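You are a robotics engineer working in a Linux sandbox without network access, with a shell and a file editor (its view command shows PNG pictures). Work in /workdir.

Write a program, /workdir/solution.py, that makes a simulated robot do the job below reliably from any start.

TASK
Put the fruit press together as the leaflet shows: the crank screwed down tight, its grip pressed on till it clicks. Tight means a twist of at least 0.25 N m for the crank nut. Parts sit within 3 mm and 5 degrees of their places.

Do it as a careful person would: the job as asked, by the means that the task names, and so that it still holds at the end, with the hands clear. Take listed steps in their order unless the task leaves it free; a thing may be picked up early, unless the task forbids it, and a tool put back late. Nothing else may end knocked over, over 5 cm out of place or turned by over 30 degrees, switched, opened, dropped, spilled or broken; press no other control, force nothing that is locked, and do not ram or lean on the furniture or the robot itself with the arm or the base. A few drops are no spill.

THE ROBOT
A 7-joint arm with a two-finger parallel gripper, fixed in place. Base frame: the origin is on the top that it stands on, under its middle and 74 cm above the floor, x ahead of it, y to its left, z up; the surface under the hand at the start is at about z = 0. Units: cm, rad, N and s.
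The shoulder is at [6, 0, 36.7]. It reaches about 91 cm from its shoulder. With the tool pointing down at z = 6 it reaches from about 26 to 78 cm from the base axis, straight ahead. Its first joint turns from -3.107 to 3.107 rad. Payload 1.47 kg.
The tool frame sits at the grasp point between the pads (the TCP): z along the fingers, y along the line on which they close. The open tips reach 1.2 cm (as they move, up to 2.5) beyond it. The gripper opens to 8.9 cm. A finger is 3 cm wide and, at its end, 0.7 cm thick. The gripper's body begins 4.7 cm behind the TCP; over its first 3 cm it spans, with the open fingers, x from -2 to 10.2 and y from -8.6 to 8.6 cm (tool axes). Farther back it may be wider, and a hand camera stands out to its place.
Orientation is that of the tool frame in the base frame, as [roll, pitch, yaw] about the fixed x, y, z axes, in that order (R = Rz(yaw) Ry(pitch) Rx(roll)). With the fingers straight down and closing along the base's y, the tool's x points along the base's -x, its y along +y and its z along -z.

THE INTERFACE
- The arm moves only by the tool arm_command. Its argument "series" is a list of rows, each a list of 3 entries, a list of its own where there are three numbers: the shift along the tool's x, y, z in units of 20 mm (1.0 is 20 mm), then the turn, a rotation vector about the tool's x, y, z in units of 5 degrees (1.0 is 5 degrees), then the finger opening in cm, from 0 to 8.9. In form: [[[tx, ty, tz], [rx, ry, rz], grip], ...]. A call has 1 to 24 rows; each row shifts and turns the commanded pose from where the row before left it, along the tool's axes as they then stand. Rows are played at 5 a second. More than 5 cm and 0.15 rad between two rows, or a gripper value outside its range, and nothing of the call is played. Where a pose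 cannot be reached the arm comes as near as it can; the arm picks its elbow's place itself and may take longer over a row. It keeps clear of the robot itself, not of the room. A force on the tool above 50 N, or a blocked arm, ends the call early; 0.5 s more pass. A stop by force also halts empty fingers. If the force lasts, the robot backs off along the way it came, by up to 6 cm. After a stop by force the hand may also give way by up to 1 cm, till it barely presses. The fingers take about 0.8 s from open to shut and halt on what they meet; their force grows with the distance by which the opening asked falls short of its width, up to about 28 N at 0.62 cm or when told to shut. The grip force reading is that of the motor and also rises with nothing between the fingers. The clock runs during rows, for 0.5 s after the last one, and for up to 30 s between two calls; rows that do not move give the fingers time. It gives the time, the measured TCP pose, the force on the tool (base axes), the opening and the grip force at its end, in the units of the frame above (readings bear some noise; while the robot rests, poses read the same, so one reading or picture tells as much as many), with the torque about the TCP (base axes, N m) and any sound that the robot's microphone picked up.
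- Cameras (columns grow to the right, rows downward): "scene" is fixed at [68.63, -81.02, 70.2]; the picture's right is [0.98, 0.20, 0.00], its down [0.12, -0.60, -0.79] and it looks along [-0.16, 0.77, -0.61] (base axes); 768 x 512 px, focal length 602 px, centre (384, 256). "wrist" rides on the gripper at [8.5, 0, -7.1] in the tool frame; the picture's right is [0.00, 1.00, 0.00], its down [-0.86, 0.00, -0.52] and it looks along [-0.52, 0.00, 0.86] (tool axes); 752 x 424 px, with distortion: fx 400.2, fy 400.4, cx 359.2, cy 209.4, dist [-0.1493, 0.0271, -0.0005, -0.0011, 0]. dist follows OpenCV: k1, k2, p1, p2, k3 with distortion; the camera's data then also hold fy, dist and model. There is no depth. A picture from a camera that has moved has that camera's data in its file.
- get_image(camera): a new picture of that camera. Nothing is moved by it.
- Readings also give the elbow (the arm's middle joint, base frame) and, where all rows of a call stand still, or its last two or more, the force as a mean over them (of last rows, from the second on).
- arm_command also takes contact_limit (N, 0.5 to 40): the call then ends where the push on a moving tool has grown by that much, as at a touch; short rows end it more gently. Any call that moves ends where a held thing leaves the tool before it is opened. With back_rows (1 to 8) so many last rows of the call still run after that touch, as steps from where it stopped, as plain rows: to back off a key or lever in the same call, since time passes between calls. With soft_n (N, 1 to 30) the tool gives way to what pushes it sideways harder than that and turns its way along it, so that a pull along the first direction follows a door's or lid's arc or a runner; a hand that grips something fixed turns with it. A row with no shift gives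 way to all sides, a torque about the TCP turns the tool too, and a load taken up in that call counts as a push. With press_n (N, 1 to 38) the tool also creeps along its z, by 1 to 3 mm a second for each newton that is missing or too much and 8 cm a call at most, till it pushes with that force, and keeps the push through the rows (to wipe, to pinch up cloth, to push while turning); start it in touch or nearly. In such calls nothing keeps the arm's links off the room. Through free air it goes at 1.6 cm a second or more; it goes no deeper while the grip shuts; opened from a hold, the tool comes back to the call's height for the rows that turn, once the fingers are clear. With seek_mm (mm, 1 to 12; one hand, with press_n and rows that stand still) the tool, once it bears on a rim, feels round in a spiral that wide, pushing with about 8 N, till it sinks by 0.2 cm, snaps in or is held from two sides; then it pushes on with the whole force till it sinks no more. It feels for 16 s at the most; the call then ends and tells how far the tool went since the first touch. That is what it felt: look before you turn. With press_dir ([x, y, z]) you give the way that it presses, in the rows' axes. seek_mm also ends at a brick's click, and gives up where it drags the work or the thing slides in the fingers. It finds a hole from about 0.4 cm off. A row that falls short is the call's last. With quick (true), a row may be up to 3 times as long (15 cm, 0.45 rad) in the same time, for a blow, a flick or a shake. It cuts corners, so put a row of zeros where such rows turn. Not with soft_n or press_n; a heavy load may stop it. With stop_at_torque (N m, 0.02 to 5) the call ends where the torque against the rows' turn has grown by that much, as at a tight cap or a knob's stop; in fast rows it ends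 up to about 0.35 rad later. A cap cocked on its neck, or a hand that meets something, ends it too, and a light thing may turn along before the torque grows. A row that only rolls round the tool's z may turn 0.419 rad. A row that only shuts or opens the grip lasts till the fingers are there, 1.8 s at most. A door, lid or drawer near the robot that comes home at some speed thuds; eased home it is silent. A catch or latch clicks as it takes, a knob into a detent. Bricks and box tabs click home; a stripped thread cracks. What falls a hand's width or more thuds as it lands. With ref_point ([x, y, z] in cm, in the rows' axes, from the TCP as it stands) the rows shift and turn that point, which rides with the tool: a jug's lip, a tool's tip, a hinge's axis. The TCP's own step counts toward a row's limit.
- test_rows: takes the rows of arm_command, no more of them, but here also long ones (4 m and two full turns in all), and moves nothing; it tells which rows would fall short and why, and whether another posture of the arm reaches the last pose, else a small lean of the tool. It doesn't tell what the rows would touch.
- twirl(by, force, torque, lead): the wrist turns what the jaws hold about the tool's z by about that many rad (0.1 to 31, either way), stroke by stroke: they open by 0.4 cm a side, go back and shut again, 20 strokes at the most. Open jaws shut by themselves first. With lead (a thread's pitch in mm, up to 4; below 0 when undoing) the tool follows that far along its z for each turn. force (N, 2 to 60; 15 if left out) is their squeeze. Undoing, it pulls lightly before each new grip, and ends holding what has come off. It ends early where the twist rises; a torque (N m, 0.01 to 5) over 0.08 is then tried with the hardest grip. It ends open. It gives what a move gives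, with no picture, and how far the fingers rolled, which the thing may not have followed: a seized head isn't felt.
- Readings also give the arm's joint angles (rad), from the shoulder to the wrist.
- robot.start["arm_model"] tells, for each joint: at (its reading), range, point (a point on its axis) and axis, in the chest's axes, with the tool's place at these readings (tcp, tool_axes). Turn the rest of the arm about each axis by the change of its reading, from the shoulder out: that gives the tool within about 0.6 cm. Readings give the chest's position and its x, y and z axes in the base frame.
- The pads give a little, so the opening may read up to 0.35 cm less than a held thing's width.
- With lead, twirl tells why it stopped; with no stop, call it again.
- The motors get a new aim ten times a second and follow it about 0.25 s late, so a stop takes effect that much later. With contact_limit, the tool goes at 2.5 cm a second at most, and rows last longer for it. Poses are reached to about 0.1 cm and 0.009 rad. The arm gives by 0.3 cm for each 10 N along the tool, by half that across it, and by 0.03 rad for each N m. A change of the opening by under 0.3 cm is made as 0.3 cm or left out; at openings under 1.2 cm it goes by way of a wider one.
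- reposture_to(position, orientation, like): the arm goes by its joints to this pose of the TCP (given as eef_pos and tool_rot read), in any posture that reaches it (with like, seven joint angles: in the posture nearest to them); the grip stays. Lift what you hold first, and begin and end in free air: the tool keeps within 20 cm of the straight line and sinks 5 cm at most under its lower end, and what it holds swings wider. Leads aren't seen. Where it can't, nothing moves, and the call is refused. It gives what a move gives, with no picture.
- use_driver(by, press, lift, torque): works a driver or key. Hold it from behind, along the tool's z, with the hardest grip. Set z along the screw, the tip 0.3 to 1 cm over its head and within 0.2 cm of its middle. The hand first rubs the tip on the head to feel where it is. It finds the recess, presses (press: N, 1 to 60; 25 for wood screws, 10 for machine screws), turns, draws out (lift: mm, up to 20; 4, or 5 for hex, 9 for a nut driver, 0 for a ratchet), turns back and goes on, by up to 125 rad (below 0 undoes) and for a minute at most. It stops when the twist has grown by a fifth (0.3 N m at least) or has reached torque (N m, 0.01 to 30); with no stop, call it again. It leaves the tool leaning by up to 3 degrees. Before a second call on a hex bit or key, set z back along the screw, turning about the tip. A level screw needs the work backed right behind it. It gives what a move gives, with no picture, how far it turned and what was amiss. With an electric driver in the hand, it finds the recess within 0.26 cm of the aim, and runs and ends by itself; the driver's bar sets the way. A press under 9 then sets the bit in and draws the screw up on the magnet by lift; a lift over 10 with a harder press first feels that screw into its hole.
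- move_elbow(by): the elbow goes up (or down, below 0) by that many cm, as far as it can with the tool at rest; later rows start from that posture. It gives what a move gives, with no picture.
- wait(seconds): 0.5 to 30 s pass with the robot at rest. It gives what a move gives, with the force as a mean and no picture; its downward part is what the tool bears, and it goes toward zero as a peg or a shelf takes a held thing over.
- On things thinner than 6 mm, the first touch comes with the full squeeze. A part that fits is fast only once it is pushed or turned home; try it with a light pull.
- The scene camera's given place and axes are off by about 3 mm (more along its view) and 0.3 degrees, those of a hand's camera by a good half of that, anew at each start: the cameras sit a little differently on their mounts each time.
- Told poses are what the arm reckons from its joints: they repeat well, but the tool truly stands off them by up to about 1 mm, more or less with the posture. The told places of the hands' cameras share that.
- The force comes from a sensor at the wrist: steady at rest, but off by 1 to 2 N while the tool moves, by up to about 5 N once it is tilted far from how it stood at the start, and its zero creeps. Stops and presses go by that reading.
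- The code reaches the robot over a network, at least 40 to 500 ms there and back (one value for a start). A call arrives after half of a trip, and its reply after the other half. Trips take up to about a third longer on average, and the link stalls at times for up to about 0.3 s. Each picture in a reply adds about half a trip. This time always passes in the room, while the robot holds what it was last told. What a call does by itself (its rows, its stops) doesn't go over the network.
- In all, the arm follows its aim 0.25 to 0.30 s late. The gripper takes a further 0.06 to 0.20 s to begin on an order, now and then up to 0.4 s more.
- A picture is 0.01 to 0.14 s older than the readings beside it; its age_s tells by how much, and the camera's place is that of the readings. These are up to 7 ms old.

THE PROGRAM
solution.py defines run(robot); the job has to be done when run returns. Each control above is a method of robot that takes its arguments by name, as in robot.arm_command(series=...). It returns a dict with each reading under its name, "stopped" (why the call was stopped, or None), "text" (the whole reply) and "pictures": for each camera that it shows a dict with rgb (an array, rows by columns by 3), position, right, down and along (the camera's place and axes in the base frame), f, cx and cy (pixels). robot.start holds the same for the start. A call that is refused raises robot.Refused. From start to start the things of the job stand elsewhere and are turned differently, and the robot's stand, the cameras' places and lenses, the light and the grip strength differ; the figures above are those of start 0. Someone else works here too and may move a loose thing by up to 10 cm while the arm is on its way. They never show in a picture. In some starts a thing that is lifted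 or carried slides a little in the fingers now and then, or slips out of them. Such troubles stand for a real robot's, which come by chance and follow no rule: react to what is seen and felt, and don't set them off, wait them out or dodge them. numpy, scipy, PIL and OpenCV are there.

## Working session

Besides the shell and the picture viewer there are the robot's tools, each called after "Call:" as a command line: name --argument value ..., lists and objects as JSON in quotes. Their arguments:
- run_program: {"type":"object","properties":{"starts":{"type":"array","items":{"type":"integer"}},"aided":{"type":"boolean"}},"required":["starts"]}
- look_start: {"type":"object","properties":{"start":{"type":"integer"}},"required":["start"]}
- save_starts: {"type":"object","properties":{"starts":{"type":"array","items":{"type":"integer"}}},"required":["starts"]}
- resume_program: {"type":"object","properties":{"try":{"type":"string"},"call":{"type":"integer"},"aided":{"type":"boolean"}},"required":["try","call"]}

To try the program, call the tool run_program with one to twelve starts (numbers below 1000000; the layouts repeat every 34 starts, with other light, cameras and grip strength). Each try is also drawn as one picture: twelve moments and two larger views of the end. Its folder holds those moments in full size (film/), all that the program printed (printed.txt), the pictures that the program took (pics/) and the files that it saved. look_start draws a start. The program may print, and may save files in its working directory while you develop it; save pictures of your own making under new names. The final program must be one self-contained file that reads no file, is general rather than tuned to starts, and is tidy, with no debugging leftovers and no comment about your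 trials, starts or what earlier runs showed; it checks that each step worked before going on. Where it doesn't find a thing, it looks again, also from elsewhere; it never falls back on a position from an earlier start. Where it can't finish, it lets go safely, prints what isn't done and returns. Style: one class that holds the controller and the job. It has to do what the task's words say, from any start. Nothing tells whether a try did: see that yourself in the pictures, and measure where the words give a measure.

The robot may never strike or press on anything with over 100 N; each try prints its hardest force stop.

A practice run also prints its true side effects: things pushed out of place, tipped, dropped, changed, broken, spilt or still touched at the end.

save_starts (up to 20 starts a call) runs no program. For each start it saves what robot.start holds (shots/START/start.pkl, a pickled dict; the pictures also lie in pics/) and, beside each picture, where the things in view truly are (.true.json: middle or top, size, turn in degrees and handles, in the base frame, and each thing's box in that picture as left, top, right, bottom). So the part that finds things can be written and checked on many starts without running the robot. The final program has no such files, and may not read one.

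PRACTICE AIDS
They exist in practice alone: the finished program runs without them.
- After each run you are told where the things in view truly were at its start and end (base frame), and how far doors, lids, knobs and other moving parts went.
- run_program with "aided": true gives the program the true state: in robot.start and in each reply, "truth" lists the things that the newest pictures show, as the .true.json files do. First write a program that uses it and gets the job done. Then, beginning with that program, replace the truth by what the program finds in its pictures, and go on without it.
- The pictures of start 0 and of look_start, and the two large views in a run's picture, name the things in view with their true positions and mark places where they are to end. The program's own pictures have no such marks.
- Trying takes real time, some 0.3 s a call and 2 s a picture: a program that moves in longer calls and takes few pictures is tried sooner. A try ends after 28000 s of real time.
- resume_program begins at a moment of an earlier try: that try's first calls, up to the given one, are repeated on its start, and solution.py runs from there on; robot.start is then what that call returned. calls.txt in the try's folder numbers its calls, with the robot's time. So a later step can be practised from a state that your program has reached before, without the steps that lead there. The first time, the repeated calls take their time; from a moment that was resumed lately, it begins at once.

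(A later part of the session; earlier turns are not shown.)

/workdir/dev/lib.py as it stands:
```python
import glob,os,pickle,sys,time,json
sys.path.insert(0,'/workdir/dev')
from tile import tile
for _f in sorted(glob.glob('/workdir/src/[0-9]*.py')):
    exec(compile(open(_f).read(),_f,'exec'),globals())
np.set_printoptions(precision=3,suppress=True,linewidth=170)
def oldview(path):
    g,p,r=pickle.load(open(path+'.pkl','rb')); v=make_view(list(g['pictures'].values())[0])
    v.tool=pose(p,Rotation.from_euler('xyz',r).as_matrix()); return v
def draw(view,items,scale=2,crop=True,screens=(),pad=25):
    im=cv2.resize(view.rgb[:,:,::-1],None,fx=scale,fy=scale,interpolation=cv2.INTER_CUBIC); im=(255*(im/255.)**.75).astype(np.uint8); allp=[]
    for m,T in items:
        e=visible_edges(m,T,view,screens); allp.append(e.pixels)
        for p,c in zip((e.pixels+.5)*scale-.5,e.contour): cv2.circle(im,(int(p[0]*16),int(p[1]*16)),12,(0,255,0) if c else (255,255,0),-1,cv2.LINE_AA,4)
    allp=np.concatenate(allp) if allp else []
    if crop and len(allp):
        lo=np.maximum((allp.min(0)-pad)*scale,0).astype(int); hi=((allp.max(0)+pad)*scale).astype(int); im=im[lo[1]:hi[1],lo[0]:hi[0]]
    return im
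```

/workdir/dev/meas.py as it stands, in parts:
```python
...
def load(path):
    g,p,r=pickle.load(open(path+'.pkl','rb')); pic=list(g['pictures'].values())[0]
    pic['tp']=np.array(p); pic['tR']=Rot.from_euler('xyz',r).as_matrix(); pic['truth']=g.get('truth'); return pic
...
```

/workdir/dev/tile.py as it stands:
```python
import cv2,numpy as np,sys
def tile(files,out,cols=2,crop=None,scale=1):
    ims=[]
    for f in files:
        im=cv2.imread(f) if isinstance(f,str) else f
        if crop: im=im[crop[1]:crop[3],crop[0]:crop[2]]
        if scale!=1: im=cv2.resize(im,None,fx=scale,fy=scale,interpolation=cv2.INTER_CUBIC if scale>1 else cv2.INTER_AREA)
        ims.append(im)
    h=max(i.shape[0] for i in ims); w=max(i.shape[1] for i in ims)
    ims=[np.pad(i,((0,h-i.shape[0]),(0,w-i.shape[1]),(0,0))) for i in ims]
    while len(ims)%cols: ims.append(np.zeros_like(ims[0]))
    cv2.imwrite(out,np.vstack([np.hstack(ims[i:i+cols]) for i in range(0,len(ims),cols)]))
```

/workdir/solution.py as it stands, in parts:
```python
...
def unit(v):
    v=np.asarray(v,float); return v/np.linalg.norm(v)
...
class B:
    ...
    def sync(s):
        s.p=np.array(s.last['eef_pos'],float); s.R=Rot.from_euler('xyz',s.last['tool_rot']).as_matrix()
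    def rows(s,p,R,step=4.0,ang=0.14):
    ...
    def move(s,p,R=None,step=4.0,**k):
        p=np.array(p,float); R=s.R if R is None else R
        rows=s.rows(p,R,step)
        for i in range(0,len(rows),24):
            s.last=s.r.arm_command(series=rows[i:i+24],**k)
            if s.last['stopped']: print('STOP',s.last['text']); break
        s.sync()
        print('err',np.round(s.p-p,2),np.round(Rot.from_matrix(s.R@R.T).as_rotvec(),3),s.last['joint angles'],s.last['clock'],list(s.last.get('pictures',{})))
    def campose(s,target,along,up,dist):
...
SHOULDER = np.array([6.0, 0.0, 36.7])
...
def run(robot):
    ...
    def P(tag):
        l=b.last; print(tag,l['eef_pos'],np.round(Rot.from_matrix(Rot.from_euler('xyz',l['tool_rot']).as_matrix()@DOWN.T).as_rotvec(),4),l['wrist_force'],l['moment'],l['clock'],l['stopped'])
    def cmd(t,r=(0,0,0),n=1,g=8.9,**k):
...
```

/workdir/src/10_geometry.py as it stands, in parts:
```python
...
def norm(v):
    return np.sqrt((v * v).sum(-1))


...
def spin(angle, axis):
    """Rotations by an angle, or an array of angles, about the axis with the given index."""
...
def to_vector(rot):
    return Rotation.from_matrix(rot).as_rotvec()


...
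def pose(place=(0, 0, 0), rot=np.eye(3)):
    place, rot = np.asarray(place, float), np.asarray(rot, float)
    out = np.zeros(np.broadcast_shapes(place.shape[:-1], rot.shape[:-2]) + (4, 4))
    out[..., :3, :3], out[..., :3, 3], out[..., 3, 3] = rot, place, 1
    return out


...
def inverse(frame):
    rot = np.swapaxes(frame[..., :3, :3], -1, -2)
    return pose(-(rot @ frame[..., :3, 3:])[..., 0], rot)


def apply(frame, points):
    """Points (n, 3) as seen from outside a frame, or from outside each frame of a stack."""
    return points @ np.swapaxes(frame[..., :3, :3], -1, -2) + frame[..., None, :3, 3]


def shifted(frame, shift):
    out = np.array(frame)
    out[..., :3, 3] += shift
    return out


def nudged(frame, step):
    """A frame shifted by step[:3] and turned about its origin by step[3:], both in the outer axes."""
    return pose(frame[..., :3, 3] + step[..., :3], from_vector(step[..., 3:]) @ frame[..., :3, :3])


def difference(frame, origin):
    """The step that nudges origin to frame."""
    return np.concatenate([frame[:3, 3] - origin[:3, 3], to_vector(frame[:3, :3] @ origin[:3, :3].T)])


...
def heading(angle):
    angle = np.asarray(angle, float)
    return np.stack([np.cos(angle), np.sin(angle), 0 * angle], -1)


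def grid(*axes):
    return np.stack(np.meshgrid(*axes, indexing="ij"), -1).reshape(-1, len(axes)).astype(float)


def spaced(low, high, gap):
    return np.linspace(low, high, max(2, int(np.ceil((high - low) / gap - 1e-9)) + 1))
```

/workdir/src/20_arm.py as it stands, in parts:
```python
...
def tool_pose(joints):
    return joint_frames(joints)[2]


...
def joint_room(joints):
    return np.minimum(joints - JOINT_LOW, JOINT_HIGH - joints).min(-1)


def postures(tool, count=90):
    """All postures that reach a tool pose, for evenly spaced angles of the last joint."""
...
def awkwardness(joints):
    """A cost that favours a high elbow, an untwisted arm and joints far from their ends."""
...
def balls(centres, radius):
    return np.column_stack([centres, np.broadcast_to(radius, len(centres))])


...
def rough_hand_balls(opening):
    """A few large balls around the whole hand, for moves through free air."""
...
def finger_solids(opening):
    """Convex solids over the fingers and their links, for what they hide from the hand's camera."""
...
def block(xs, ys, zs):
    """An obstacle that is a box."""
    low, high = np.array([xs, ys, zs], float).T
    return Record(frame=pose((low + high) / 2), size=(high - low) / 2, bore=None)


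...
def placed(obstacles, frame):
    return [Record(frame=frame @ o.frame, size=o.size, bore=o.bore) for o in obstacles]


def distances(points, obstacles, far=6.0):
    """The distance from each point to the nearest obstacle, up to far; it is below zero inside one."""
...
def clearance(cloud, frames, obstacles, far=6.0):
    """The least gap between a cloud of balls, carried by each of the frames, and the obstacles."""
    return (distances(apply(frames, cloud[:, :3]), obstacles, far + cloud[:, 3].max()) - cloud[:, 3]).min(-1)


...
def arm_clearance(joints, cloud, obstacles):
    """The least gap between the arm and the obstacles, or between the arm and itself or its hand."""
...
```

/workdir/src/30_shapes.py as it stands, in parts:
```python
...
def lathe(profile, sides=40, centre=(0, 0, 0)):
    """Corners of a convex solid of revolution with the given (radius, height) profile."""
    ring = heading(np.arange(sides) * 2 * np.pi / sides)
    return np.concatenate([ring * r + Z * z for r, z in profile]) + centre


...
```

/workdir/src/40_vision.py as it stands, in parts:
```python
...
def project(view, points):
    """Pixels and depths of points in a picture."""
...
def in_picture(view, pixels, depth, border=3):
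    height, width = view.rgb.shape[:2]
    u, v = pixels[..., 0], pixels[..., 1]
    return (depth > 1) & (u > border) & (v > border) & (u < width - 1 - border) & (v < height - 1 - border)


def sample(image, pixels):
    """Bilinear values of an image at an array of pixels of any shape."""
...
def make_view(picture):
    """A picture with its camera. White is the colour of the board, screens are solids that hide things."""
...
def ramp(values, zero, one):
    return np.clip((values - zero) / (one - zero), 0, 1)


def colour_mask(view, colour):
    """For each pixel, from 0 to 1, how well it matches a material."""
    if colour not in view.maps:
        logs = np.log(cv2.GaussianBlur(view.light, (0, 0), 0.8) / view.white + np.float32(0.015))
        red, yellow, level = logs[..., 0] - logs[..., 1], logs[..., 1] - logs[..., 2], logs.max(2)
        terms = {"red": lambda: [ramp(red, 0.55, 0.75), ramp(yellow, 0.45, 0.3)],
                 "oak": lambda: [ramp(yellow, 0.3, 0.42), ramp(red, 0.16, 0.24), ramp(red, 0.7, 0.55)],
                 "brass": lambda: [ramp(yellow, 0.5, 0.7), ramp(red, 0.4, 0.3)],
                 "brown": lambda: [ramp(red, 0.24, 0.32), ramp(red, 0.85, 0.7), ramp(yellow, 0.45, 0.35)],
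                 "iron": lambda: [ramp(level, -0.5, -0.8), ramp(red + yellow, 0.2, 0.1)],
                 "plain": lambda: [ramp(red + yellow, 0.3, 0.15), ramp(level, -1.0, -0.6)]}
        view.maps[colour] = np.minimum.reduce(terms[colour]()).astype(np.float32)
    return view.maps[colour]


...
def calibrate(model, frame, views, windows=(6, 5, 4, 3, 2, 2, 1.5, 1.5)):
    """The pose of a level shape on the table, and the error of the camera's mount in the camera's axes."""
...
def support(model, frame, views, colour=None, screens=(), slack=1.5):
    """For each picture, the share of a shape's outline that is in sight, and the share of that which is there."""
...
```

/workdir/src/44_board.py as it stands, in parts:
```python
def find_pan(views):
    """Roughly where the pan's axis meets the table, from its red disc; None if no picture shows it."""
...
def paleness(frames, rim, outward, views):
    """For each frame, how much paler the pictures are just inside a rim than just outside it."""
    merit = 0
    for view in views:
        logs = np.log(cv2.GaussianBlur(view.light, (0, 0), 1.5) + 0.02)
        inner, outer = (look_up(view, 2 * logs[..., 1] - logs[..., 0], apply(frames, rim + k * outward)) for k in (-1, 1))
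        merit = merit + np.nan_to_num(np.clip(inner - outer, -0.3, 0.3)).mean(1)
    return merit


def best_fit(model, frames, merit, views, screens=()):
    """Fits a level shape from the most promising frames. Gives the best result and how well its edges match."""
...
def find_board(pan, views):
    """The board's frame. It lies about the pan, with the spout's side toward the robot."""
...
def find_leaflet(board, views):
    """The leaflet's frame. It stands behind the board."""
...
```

View /workdir/dev/a.png

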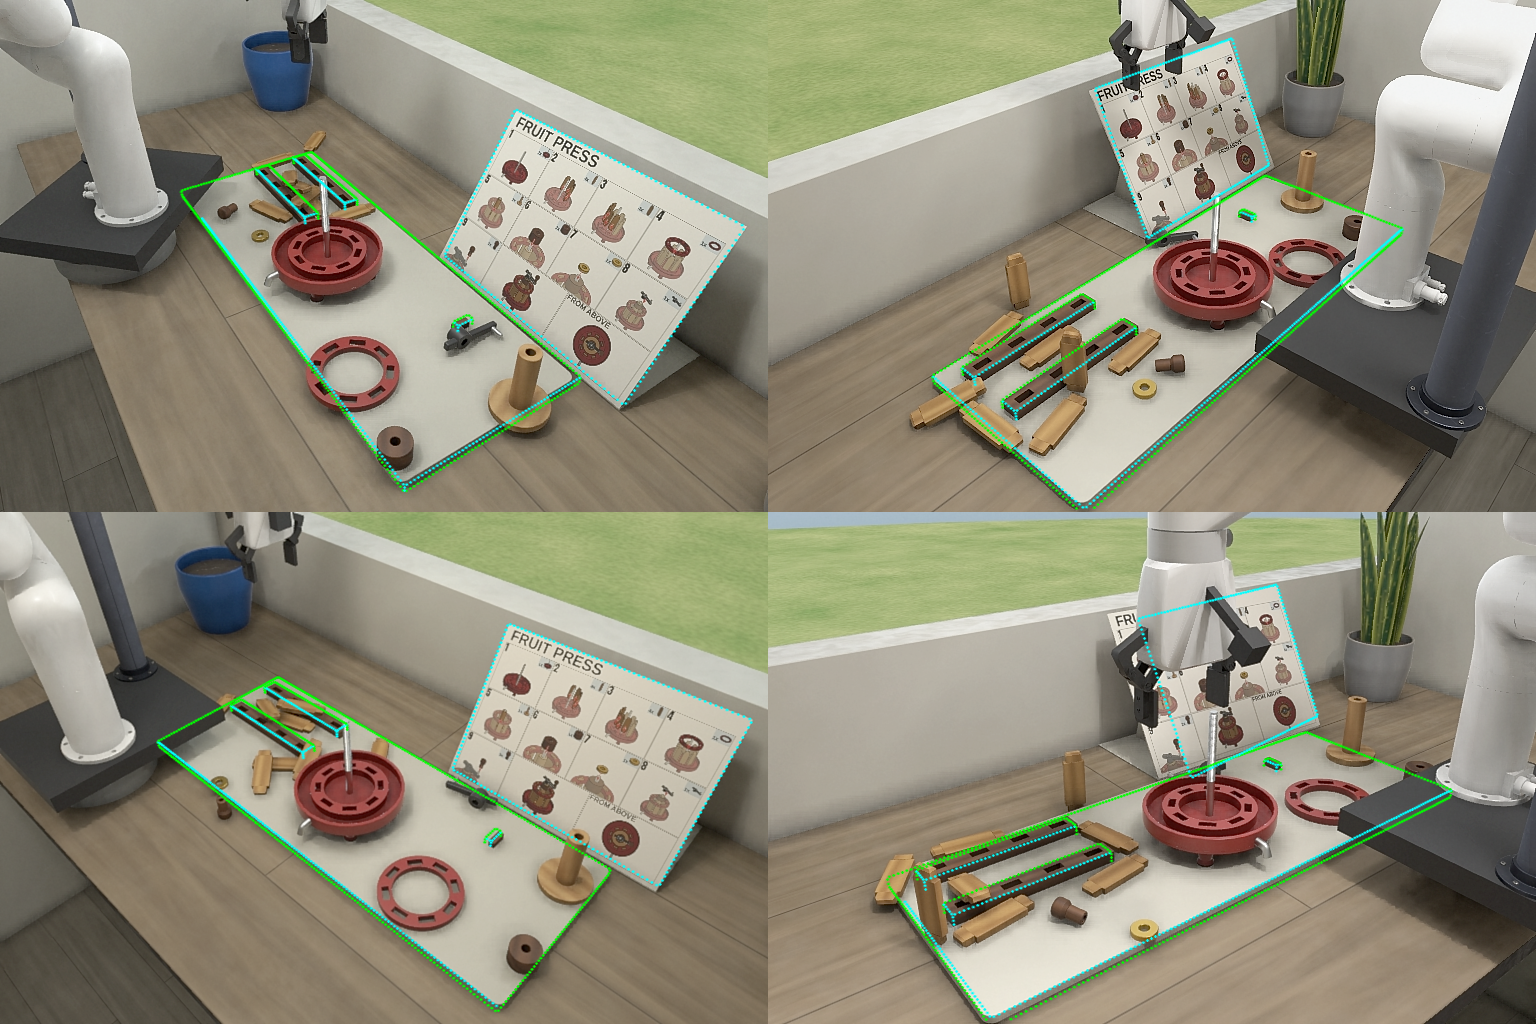

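```bash
cd /workdir/src; cat > 60_motion.py <<'E'
# ------------------------------------------------------------------------------------------------ the job

ABOVE_PARTS = [block((-200, 200), (-200, 200), (-50, 13))]
ABOVE_ALL = [block((-200, 200), (-200, 200), (-50, 24))]
AIR = 2.5


class PressBuilder:
    """Moves the arm, looks through the cameras and builds the press."""

    def __init__(self, robot):
        self.robot = robot
        self.note(robot.start)
        self.aim, self.opening = self.tool, WIDE_OPEN
        self.mount = inverse(self.tool) @ make_view(robot.start["pictures"]["wrist"]).frame
        self.corrections = {"wrist": np.eye(4), "scene": np.eye(4)}
        self.whites = {}
        self.random = np.random.default_rng(0)
        self.board = self.leaflet = self.held = None
        self.room = ABOVE_ALL + STAND
        self.loose, self.built = [], []

    # Moving

    def note(self, reply):
        self.tool = pose(reply["eef_pos"], Rotation.from_euler("xyz", reply["tool_rot"]).as_matrix())
        self.joints = np.array(reply["joint angles"], float)
        self.force, self.moment = np.array(reply["wrist_force"], float), np.array(reply["moment"], float)
        self.width, self.stopped, self.reply = reply["gripper_width"], reply.get("stopped"), reply["text"]

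    def play(self, goals, **options):
        """Takes the tool through closely spaced poses. Tells whether it got to the last without a stop."""
        for first in range(0, len(goals), 24):
            rows = []
            for goal in goals[first:first + 24]:
                step, self.aim = inverse(self.aim) @ goal, goal
                rows.append([(step[:3, 3] / 2).tolist(), (to_vector(step[:3, :3]) / DEG / 5).tolist(), float(self.opening)])
            self.note(self.robot.arm_command(series=rows, **options))
            miss = difference(self.tool, self.aim)
            if self.stopped or "press_n" in options or "soft_n" in options or norm(miss[:3]) > 1.5:
                self.aim = self.tool
                return not self.stopped
        return True

    def line(self, goal, step=2.0, turn=0.1, **options):
        way = difference(goal, self.aim)
        count = int(max(norm(way[:3]) / step, norm(way[3:]) / turn)) + 1
        return self.play([nudged(self.aim, way * (k + 1) / count) for k in range(count)], **options)

    def shift(self, vector, step=2.0, **options):
        return self.line(shifted(self.aim, vector), step, **options)

    def rest(self, rows=3, **options):
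        return self.play([self.aim] * rows, **options)

    def fingers(self, opening):
        self.opening = float(np.clip(opening, 0, WIDE_OPEN))
        self.rest(1)

    def obstacles(self, without=None):
        things = [thing for thing in self.built + self.loose if thing is not without and thing is not self.held]
        return self.room + sum((placed(PARTS[thing.kind].bulk, thing.frame) for thing in things), [])

    def airspace(self):
        """What a move through free air has to stay away from."""
        return self.room + ABOVE_PARTS + sum((placed(PARTS[thing.kind].bulk, thing.frame) for thing in self.built), [])

    def cloud(self):
        """Balls around the hand and what it holds."""
        if self.held is None:
            return rough_hand_balls(self.opening)
        return np.vstack([rough_hand_balls(self.width), balls(apply(self.held.in_hand, PARTS[self.held.kind].skin), 0.2)])

    def leeway(self, joints, cloud, obstacles):
        return np.minimum(arm_clearance(joints, cloud, obstacles), clearance(cloud, tool_pose(joints), obstacles))

    def choose_postures(self, tool, cloud, obstacles, margin, near=None):
        """The postures for a tool pose that keep the arm clear, with their costs, the best first."""
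        joints = postures(tool)
        if not len(joints):
            return joints, np.zeros(0)
        gaps = arm_clearance(joints, cloud, obstacles)
        costs = (awkwardness(joints) + 0.15 * np.maximum(5 - gaps, 0)
                 + 0.12 * norm(joints - (self.joints if near is None else near)))
        order = [k for k in np.argsort(costs) if gaps[k] > margin]
        return joints[order], costs[order]

    def find_route(self, goal):
        """Postures between which the joints can move evenly from here to the goal, or None."""
        cloud, obstacles, start = self.cloud(), self.airspace(), self.joints
        slack = np.minimum(self.leeway(np.array([start, goal]), cloud, obstacles) - 0.3, AIR)

        def free(a, b):
            path = np.linspace(a, b, int(np.abs(b - a).max() / 0.07) + 3)
            needed = np.minimum(slack[0] + 2 * norm(path - start), slack[1] + 2 * norm(path - goal))
            return all((self.leeway(path[k::3], cloud, obstacles) > np.minimum(needed[k::3], AIR)).all() for k in range(3))

        if free(start, goal):
            return [goal]
        for spread in (0.3, 0.7):
            vias = start + self.random.uniform(0, 1, (200, 1)) * (goal - start) + self.random.normal(0, spread, (200, 7))
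            vias = vias[(joint_room(vias) > 0.15) & (vias[:, 3] > 0.4)]
            vias = vias[self.leeway(vias, cloud, obstacles) > AIR + 1.5]
            firsts, lasts = [], []
            for via in vias[np.argsort(norm(vias - start) + norm(vias - goal))][:40]:
                ahead, behind = free(start, via), free(via, goal)
                if ahead and behind:
                    return [via, goal]
                firsts, lasts = firsts + [via] * ahead, lasts + [via] * behind
            pairs = sorted(((a, b) for a in firsts for b in lasts),
                           key=lambda pair: norm(np.diff([start, *pair, goal], axis=0)).sum())
            for a, b in pairs[:40]:
                if free(a, b):
                    return [a, b, goal]
        return None

    def headroom(self, tool, cloud):
        """How far the tool has to rise from a pose to be in free air."""
        rises = np.arange(0, 36, 1.0)
        gaps = clearance(cloud, shifted(tool + 0 * rises[:, None, None], rises[:, None] * Z), self.airspace())
        return rises[(gaps > min(AIR + 0.3, gaps.max() - 0.01)).argmax()]

    def travel(self, goal, tool):
        """Goes through free air to a posture and its tool pose."""
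        rise = self.headroom(self.tool, self.cloud())
        if rise > 0 and self.board is not None:
            self.shift(rise * Z, 3.0)
        route = self.find_route(goal)
        for stop in route or []:
            start = self.joints
            for joints in np.linspace(start, stop, int(np.abs(stop - start).max() / 1.0) + 2)[1:]:
                there = tool if np.allclose(joints, goal) else tool_pose(joints)
                try:
                    self.note(self.robot.reposture_to(
                        position=there[:3, 3].tolist(), like=joints.tolist(),
                        orientation=Rotation.from_matrix(there[:3, :3]).as_euler("xyz").tolist()))
                except self.robot.Refused:
                    return False
                self.aim = self.tool if self.stopped else there
                if self.stopped:
                    return False
        return route is not None

    def go(self, tool):
        """Goes to a tool pose in free air, in any good posture."""
        cloud, obstacles = self.cloud(), self.airspace()
        if clearance(cloud, tool, obstacles) < AIR:
            return False
        joints, _ = self.choose_postures(tool, cloud, obstacles, AIR)
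        return len(joints) > 0 and self.travel(joints[0], tool)

E
cat > 62_looking.py <<'E'
    # Looking

    def snap(self, camera="wrist"):
        return self.develop(camera, self.robot.get_image(camera=camera)["pictures"][camera])

    def develop(self, camera, picture):
        view = make_view(picture)
        view.tool = view.frame @ inverse(self.mount) if camera == "wrist" else self.tool
        view.camera, view.told = camera, view.frame
        view.hand = (finger_solids(self.width), view.tool)
        return self.update(view)

    def update(self, view):
        """Brings a view in line with what is known about its camera and about the room."""
        view.frame = view.told @ self.corrections[view.camera]
        view.white, view.maps = self.whites.get(view.camera, view.white), {}
        view.screens = [view.hand, (STAND_SOLIDS, np.eye(4))]
        view.screens += [] if self.board is None else [(PAN_SOLIDS, self.board)]
        view.screens += [] if self.leaflet is None else [(LEAFLET_SOLIDS, self.leaflet)]
        return view

    def viewpoints(self, target, distance):
        """Tool poses from which the hand's camera sees a point, its lines of sight, and how unhandy each is."""
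        azimuth, elevation, roll = (grid(np.arange(0, 360, 30), (84, 70, 58, 45, 32), np.arange(-135, 181, 45)) * DEG).T
        along = heading(azimuth) * np.cos(elevation)[:, None] - Z * np.sin(elevation)[:, None]
        down = heading(azimuth) * np.sin(elevation)[:, None] + Z * np.cos(elevation)[:, None]
        rots = np.stack([np.cross(down, along), down, along], 2) @ spin(roll, 2) @ spin(-0.08, 0)
        tools = pose(target - distance * along, rots) @ inverse(self.mount)
        outward = (tools[:, :3, 3] - SHOULDER) * [1, 1, 0]
        lean = np.interp(norm(outward), (10, 25, 55, 80), (-0.3, 0, 0.1, 1.0))
        easiest = unit(outward) * np.sin(lean)[:, None] - Z * np.cos(lean)[:, None]
        rays = target - along[:, None] * np.linspace(3, distance, 16)[:, None]
        blocked = distances(rays, self.room[1:]).min(1) < 0.5
        costs = (3 * (1 - (tools[:, :3, 2] * easiest).sum(1)) + 0.15 * norm(tools[:, :3, 0] - self.tool[:3, 0])
                 + 1.5 * np.maximum(50 * DEG - elevation, 0) + 4 * blocked)
        keep = clearance(self.cloud(), tools, self.airspace()) > AIR
        return tools[keep], along[keep], costs[keep]

    def look(self, target, distance, count=1, earlier=()):
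        """Pictures of a point from sides that differ from each other and from those of earlier pictures."""
        views = []
        options = [self.viewpoints(target, distance + farther) for farther in (0, 7, 15)]
        tools, along, costs = (np.concatenate(column) for column in zip(*options))
        costs += 0.06 * (norm((tools @ self.mount)[:, :3, 3] - target) - distance)
        for _ in range(count):
            sights = [unit(target - view.frame[:3, 3]) for view in [*earlier, *views]]
            alike = sum(2.5 * np.exp(-(norm(along - sight) / 0.6) ** 2) for sight in sights)
            for k in np.argsort(costs + alike)[:150]:
                costs[k] = np.inf
                if self.go(tools[k]):
                    views.append(self.snap())
                    break
        return views

    def on_board(self, x, y, z=0.0):
        return apply(self.board, np.array([[x, y, z]], float))[0]

    def furnish(self):
        self.room = TABLE + STAND + placed(BOARD_BULK + PAN_BULK + SURROUNDINGS, self.board)
        if self.leaflet is None:
            self.room += placed([block((-60, 60), (18, 40), (0, 27))], self.board)
        else:
            self.room += placed(LEAFLET_BULK, self.leaflet)

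    def find_workplace(self):
        """Finds the board, the pan and the leaflet, and measures how the cameras really sit."""
        views = [self.develop(camera, picture) for camera, picture in self.robot.start["pictures"].items()]
        self.shift((max(44 - self.tool[2, 3], 0)) * Z)
        facing = np.arctan2(self.tool[1, 3], self.tool[0, 3] - SHOULDER[0])
        pan = find_pan(views)
        for turn in (0.7, -0.7, 0, 1.4, -1.4):
            if pan is None and self.go(pose(SHOULDER + 32 * heading(facing + turn) + 10 * Z,
                                            spin(facing + turn + np.pi, 2) @ spin(np.pi, 0))):
                views = [self.snap("scene"), self.snap()]
                pan = find_pan(views)
        if pan is None:
            return False
        for _ in range(3):
            views += self.look(pan, 48, 1, views) + [self.snap("scene")]
            self.board, found = find_board(pan, views)
            if found > 0.7:
                break
        else:
            return False
        self.furnish()
        return self.measure_pan(views) and self.measure_leaflet(views)

    def measure_pan(self, views):
        close = self.look(self.on_board(0, 0, 8), 25, 5)
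        for view in close:
            view.screens = [view.hand]
        frames = [self.board @ pose(offset) for offset in grid((-0.6, 0.6), (-0.6, 0.6), [0])] + [self.board]
        self.board, _ = best_fit(PAN, np.array(frames), np.zeros(5), close)
        self.board, self.corrections["wrist"] = calibrate(PAN, self.board, close)
        for view in close:
            view.frame = view.told @ self.corrections["wrist"]
        found = np.median(support(PAN, self.board, close)[:, 1])
        spots = apply(self.board, grid(spaced(-41, 41, 1), spaced(-12, 17, 1), [BOARD_TOP]))
        spots = spots[norm(spots - self.board[:3, 3]) > 13]
        for camera in self.corrections:
            self.whites[camera] = board_colour(spots, [view for view in views + close if view.camera == camera])
        self.furnish()
        return found > 0.7

    def measure_leaflet(self, views):
        views = [self.update(view) for view in views]
        for attempt in range(4):
            leaflet, found = find_leaflet(self.board, views)
            if attempt and found > 0.7:
                self.leaflet = leaflet
                self.furnish()
                break
            views += self.look(apply(leaflet, np.array([[0, 4, 10]]))[0], 45, 1, views[-attempt:] if attempt else [])
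        return True

E
cat >> 44_board.py <<'E'
def board_colour(spots, views):
    """The colour of the bare board, from spots on it of which some are covered or shaded."""
    colours = []
    for view in views:
        pixels, depth = project(view, spots)
        colours.append(sample(view.light, pixels)[in_picture(view, pixels, depth)])
    colours = np.concatenate(colours)
    greenness = np.log((colours[:, 1] + 0.02) / (colours[:, 0] + 0.02))
    colours = colours[(greenness > np.percentile(greenness, 40)) & (colours[:, 1] > np.percentile(colours[:, 1], 45))]
    return np.median(colours, 0)


E
cat > 99_run.py <<'E'


def run(robot):
    PressBuilder(robot).build()
E
cd ..; cat > build.sh <<'E'
#!/bin/bash
# build.sh [dev tail files...]
cd /workdir; cat src/[0-9]*.py > solution.py
for f in "$@"; do echo >> solution.py; cat dev/$f >> solution.py; done
python3 -c "import ast;ast.parse(open('/workdir/solution.py').read())" && wc -l solution.py
E
chmod +x build.sh
cat > dev/collect.py <<'E'
import pickle,time
np.set_printoptions(precision=2,suppress=True,linewidth=170)
class Spy:
    def __init__(s,r): s.r=r; s.start=r.start; s.Refused=r.Refused; s.n=0
    def __getattr__(s,n):
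        f=getattr(s.r,n)
        def g(**k):
            s.n+=1
            try: out=f(**k)
            except s.r.Refused as e: print('REFUSED',s.n,n,{a:np.round(b,2) for a,b in k.items() if a!='series'},str(e)[:200]); raise
            if out.get('stopped'): print('stopped',s.n,n,out['stopped'][:100])
            if n=='reposture_to':
                d=np.abs(np.array(out['joint angles'])-k['like']).max()
                if d>.15: print('posture off',s.n,np.array(k['like']),np.array(out['joint angles']))
            return out
        return g
def run(robot):
    t=time.process_time(); b=PressBuilder(Spy(robot))
    ok=b.find_workplace()
    c=difference(b.corrections['wrist'],np.eye(4))
    print(ok,b.board[:3,3],round(np.arctan2(b.board[1,0],b.board[0,0])/DEG,2),'corr',c[:3],c[3:]/DEG,'leaf',None if b.leaflet is None else (inverse(b.board)@b.leaflet)[:3,3],b.whites,'cpu %.1f'%(time.process_time()-t))
    right=b.look(b.on_board(28,2,2),38,3)
    left=b.look(b.on_board(-26,4,2),38,4)
    vs=right+left+[b.snap('scene')]
    for v in vs: v.light=None; v.rgb=cv2.imencode('.png',v.rgb)[1]
    pickle.dump(dict(board=b.board,leaflet=b.leaflet,views=vs),open('survey.pkl','wb'))
    print(len(vs),b.robot.n,'cpu %.1f'%(time.process_time()-t))
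E
./build.sh collect.py
```

```text
1026 solution.py
```

Call:
run_program --starts '[0,10]'

```text
start 0: the program ran to its end; ended at 70 s after 52 calls; force stops 0; side effects: none; picture: runs/008_start0/film.png
truly, at the start (base frame, cm): oak stave middle [24.8, 49.9, 0.5], turned 177.0 degrees; oak stave middle [19.4, 35.4, 1.9], turned 139.0 degrees; oak stave middle [28.9, 23.7, 3.4], turned -135.0 degrees; oak stave middle [33.0, 20.2, 1.9], turned -134.0 degrees; oak stave middle [32.1, 20.4, 3.3], turned 168.0 degrees; oak stave middle [26.1, 27.1, 3.3], turned -159.0 degrees; oak stave middle [25.7, 15.6, 1.9], turned -114.0 degrees; oak stave middle [42.0, 18.1, 1.9], turned 131.0 degrees; slotted ring middle [52.6, -22.9, 2.0], turned -173.0 degrees; pressing plunger middle [76.9, -23.9, 7.0], turned -109.0 degrees; spacer block middle [61.2, -35.1, 2.9], turned -76.0 degrees; thrust washer middle [26.7, 7.1, 1.8], turned 158.0 degrees; crank nut middle [69.3, -12.6, 2.7], turned 47.0 degrees; crank grip middle [17.6, 13.1, 2.6], turned 149.0 degrees; press pan middle [41.5, -0.9, 11.1], turned -45.0 degrees; fruit press board middle [44.2, 1.8, 1.6], turned -45.0 degrees
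truly, at the end (base frame, cm): oak stave middle [24.8, 49.9, 0.5], turned 177.0 degrees; oak stave middle [19.4, 35.4, 1.9], turned 139.0 degrees; oak stave middle [28.7, 23.8, 3.4], turned -135.0 degrees; oak stave middle [33.0, 20.2, 1.9], turned -134.0 degrees; oak stave middle [32.1, 20.4, 3.3], turned 168.0 degrees; oak stave middle [26.0, 27.2, 3.3], turned -158.0 degrees; oak stave middle [25.7, 15.6, 1.9], turned -114.0 degrees; oak stave middle [42.0, 18.1, 1.9], turned 131.0 degrees; slotted ring middle [52.6, -22.9, 2.0], turned -173.0 degrees; pressing plunger middle [76.9, -23.9, 7.0], turned -109.0 degrees; spacer block middle [61.2, -35.1, 2.9], turned -76.0 degrees; thrust washer middle [26.7, 7.1, 1.8], turned 158.0 degrees; crank nut middle [69.3, -12.6, 2.7], turned 47.0 degrees; crank grip middle [17.6, 13.1, 2.6], turned 149.0 degrees; press pan middle [41.5, -0.9, 11.1], turned -45.0 degrees; fruit press board middle [44.2, 1.8, 1.6], turned -45.0 degrees
True [42.35 -0.   -0.01] -44.97 corr [ 0.08 -0.06  0.05] [ 0.15 -0.05 -0.05] leaf [27.81 20.84  0.11] {'wrist': array([0.76, 0.75, 0.67], dtype=float32), 'scene': array([0.7 , 0.69, 0.63], dtype=float32)} cpu 3.5
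8 52 cpu 4.3

start 10: the program crashed; ended at 31 s after 24 calls; force stops 0; side effects: none; picture: runs/008_start10/film.png
truly, at the start (base frame, cm): oak stave middle [57.6, -47.7, 2.5], turned 22.0 degrees; oak stave middle [70.4, -49.5, 1.3], turned -90.0 degrees; oak stave middle [58.9, -38.2, 6.7], turned 126.0 degrees; oak stave middle [64.9, -38.0, 6.7], turned -21.0 degrees; oak stave middle [79.8, -38.8, 1.9], turned -103.0 degrees; oak stave middle [76.8, -42.4, 3.6], turned 0.0 degrees; oak stave middle [57.9, -24.8, 1.9], turned 155.0 degrees; oak stave middle [53.3, -45.4, 1.9], turned 12.0 degrees; slotted ring middle [19.4, -20.5, 2.0], turned 73.0 degrees; pressing plunger middle [2.3, -35.6, 7.0], turned -152.0 degrees; spacer block middle [5.9, -22.8, 2.9], turned -139.0 degrees; thrust washer middle [62.6, -22.3, 1.8], turned -38.0 degrees; crank nut middle [17.2, -37.7, 2.7], turned 2.0 degrees; crank grip middle [60.8, -13.1, 1.2], turned 105.0 degrees; press pan middle [40.0, -28.7, 11.1], turned -180.0 degrees; fruit press board middle [40.0, -32.5, 1.6], turned -180.0 degrees
truly, at the end (base frame, cm): oak stave middle [57.6, -47.7, 2.5], turned 22.0 degrees; oak stave middle [70.4, -49.5, 1.3], turned -90.0 degrees; oak stave middle [58.9, -38.2, 6.7], turned 126.0 degrees; oak stave middle [64.9, -38.0, 6.7], turned -21.0 degrees; oak stave middle [79.8, -38.8, 1.9], turned -103.0 degrees; oak stave middle [76.8, -42.4, 3.6], turned 0.0 degrees; oak stave middle [57.9, -24.8, 1.9], turned 155.0 degrees; oak stave middle [53.3, -45.4, 1.9], turned 12.0 degrees; slotted ring middle [19.4, -20.5, 2.0], turned 73.0 degrees; pressing plunger middle [2.3, -35.6, 7.0], turned -152.0 degrees; spacer block middle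 [5.9, -22.8, 2.9], turned -139.0 degrees; thrust washer middle [62.6, -22.3, 1.8], turned -38.0 degrees; crank nut middle [17.2, -37.7, 2.7], turned 2.0 degrees; crank grip middle [60.8, -13.1, 1.2], turned 105.0 degrees
Traceback (most recent call last):
  File "solution.py", line 1020, in run
    print(ok,b.board[:3,3],round(np.arctan2(b.board[1,0],b.board[0,0])/DEG,2),'corr',c[:3],c[3:]/DEG,'leaf',None if b.leaflet is None else (inverse(b.board)@b.leaflet)[:3,3],b.whites,'cpu %.1f'%(time.process_time()-t))
             ~~~~~~~^^^^^^
TypeError: 'NoneType' object is not subscriptable
```

```bash
cd /workdir; cat runs/008_start10/calls.txt | tr '\n' ';'; ls runs/008_start10/pics; python3 -c "
import glob
from dev.tile import tile
tile(sorted(glob.glob('runs/008_start10/pics/*.png')),'dev/a.png',4,scale=.5)
tile(sorted(glob.glob('runs/008_start0/pics/*.png')),'dev/b.png',4,scale=.5)"
```

```text
1 1.4 s arm_command;2 3.4 s reposture_to;3 4.9 s reposture_to;4 5.1 s get_image;5 5.5 s get_image;6 8.0 s reposture_to;7 9.8 s reposture_to;8 11.7 s reposture_to;9 13.6 s reposture_to;10 15.4 s reposture_to;11 17.2 s reposture_to;12 17.4 s get_image;13 17.6 s get_image;14 19.9 s reposture_to;15 20.0 s get_image;16 20.3 s get_image;17 23.1 s reposture_to;18 24.7 s reposture_to;19 24.9 s get_image;20 25.1 s get_image;21 27.6 s reposture_to;22 30.3 s reposture_to;23 30.5 s get_image;24 30.8 s get_image;000_scene.json
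000_scene.png
000_wrist.json
000_wrist.png
004_scene.json
004_scene.png
005_wrist.json
005_wrist.png
014_scene.json
014_scene.png
015_wrist.json
015_wrist.png
017_scene.json
017_scene.png
018_wrist.json
018_wrist.png
021_scene.json
021_scene.png
022_wrist.json
022_wrist.png
026_scene.json
026_scene.png
027_wrist.json
027_wrist.png
```

View /workdir/dev/a.png

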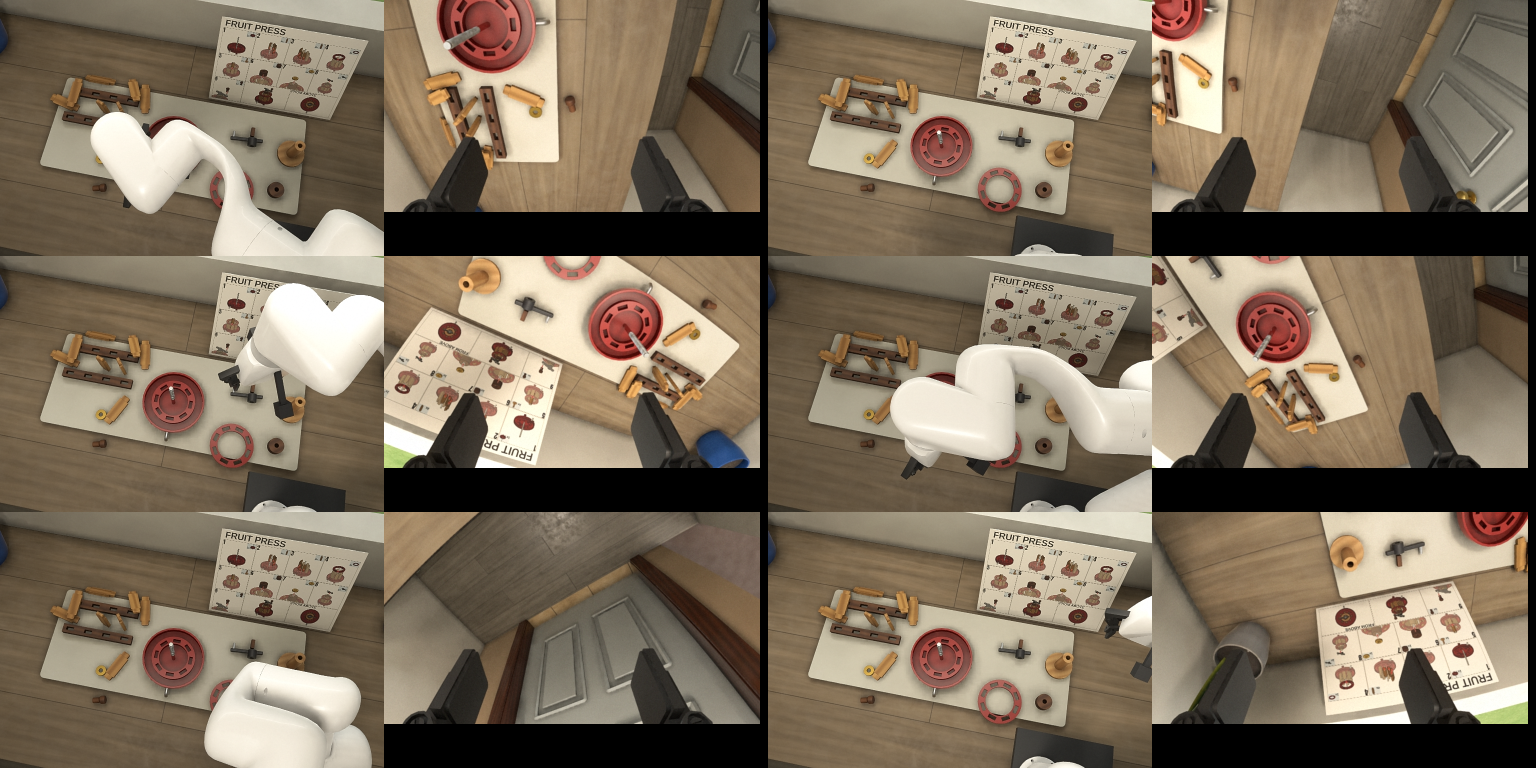

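View /workdir/dev/b.png

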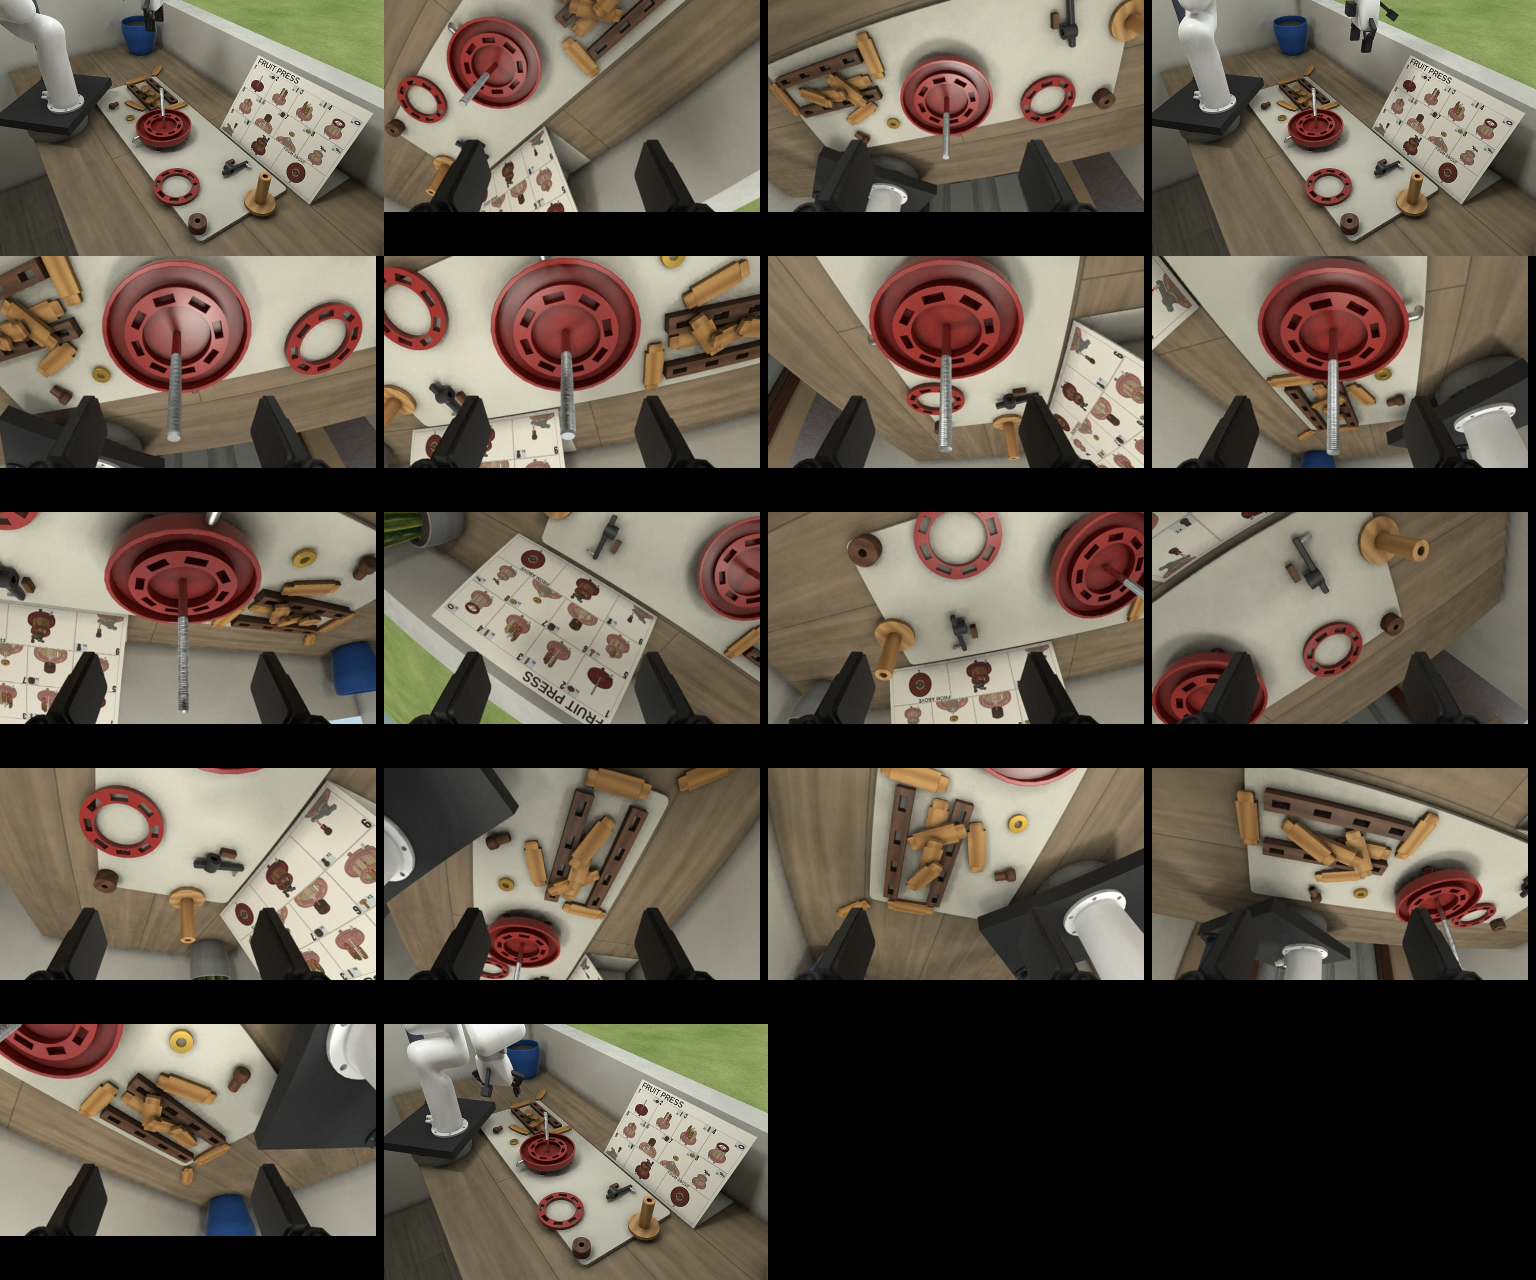

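```bash
cd /workdir/dev; cat >> lib.py <<'E'
def picview(path):
    j=json.load(open(path[:-4]+'.json')); j=j.get('camera',j) if 'position' not in j else j
    j['rgb']=cv2.imread(path)[:,:,::-1].copy(); return make_view(j)
def load_survey(path):
    d=pickle.load(open(path,'rb'))
    for v in d['views']:
        v.rgb=cv2.imdecode(v.rgb,1); v.light=cv2.GaussianBlur(v.rgb.astype(np.float32)/255,(0,0),.7); v.maps={}
    return d
E
cat ../runs/008_start10/pics/004_scene.json; cat > t2.py <<'E'
from lib import *
disc = np.vstack([lathe([(r, SLOT_TOP)], count) for r, count in ((1.5, 6), (3.5, 12), (6, 12), (8.5, 16))])+[40,-30,0]
for f in ('004_scene','015_wrist','018_wrist'):
    v=picview(f'../runs/008_start10/pics/{f}.png'); c=sample(v.light,project(v,disc)[0]); l=np.log(c/v.white+.015)
    print(f,v.white,np.percentile(l[:,0]-l[:,1],[5,25,50,75,95]),np.percentile(l[:,1]-l[:,2],[5,25,50,75,95]))
E
python3 t2.py
```

```text
{"position": [28.73, -3.84, 113.79], "right": [-0.9822, -0.1879, 0.0], "down": [-0.1791, 0.9362, -0.3026], "along": [0.0568, -0.2972, -0.9531], "f": 703.4, "cx": 384.0, "cy": 256.0, "age_s": 0.045}Traceback (most recent call last):
  File "/workdir/dev/t2.py", line 1, in <module>
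    from lib import *
  File "/workdir/dev/lib.py", line 5, in <module>
    exec(compile(open(_f).read(),_f,'exec'),globals())
         ~~~~~~~^^^^^^^^^^^^^^^^^^^^^^^^^^^
  File "/workdir/src/62_looking.py", line 3
    def snap(self, camera="wrist"):
IndentationError: unexpected indent
```

```bash
cd /workdir/dev; python3 - <<'E'
s=open('lib.py').read()
a=s.index('for _f in'); b=s.index('np.set_print')
s=s[:a]+"_src=''.join(open(_f).read() for _f in sorted(glob.glob('/workdir/src/[0-9]*.py'))); open('/tmp/whole.py','w').write(_src)\nexec(compile(_src,'/tmp/whole.py','exec'),globals())\n"+s[b:]
open('lib.py','w').write(s)
E
python3 t2.py
```

```text
004_scene [0.812 0.771 0.672] [0.328 0.399 0.541 0.618 0.72 ] [-0.04  -0.035 -0.028 -0.015  0.003]
015_wrist [0.974 0.915 0.803] [0.118 0.561 0.76  0.926 1.514] [-0.037 -0.014  0.002  0.023  0.238]
018_wrist [0.844 0.783 0.676] [0.245 0.623 0.709 0.805 1.425] [-0.05  -0.032 -0.023 -0.011  0.147]
```

```bash
cd /workdir; python3 - <<'E'
s=open('src/40_vision.py').read()
s=s.replace('"red": lambda: [ramp(red, 0.55, 0.75), ramp(yellow, 0.45, 0.3)]','"red": lambda: [ramp(red, 0.2, 0.32), ramp(red - 2 * yellow, 0.1, 0.3)]')
open('src/40_vision.py','w').write(s)
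s=open('src/62_looking.py').read()
a=s.index("        facing = np.arctan2"); b=s.index("        if pan is None:\n            return False")
s=s[:a]+'''        pan, first = find_pan(views), self.joints
        for turn in (0.6, -0.6, 1.2, -1.2):
            joints = first + turn * np.eye(7)[0]
            if pan is None and self.travel(joints, tool_pose(joints)):
                views = [self.snap("scene"), self.snap()]
                pan = find_pan(views)
'''+s[b:]
s=s.replace("self.look(self.on_board(0, 0, 8), 25, 5)","self.look(self.on_board(0, 0, 7), 26, 5)")
open('src/62_looking.py','w').write(s)
E
./build.sh collect.py
```

```text
1025 solution.py
```

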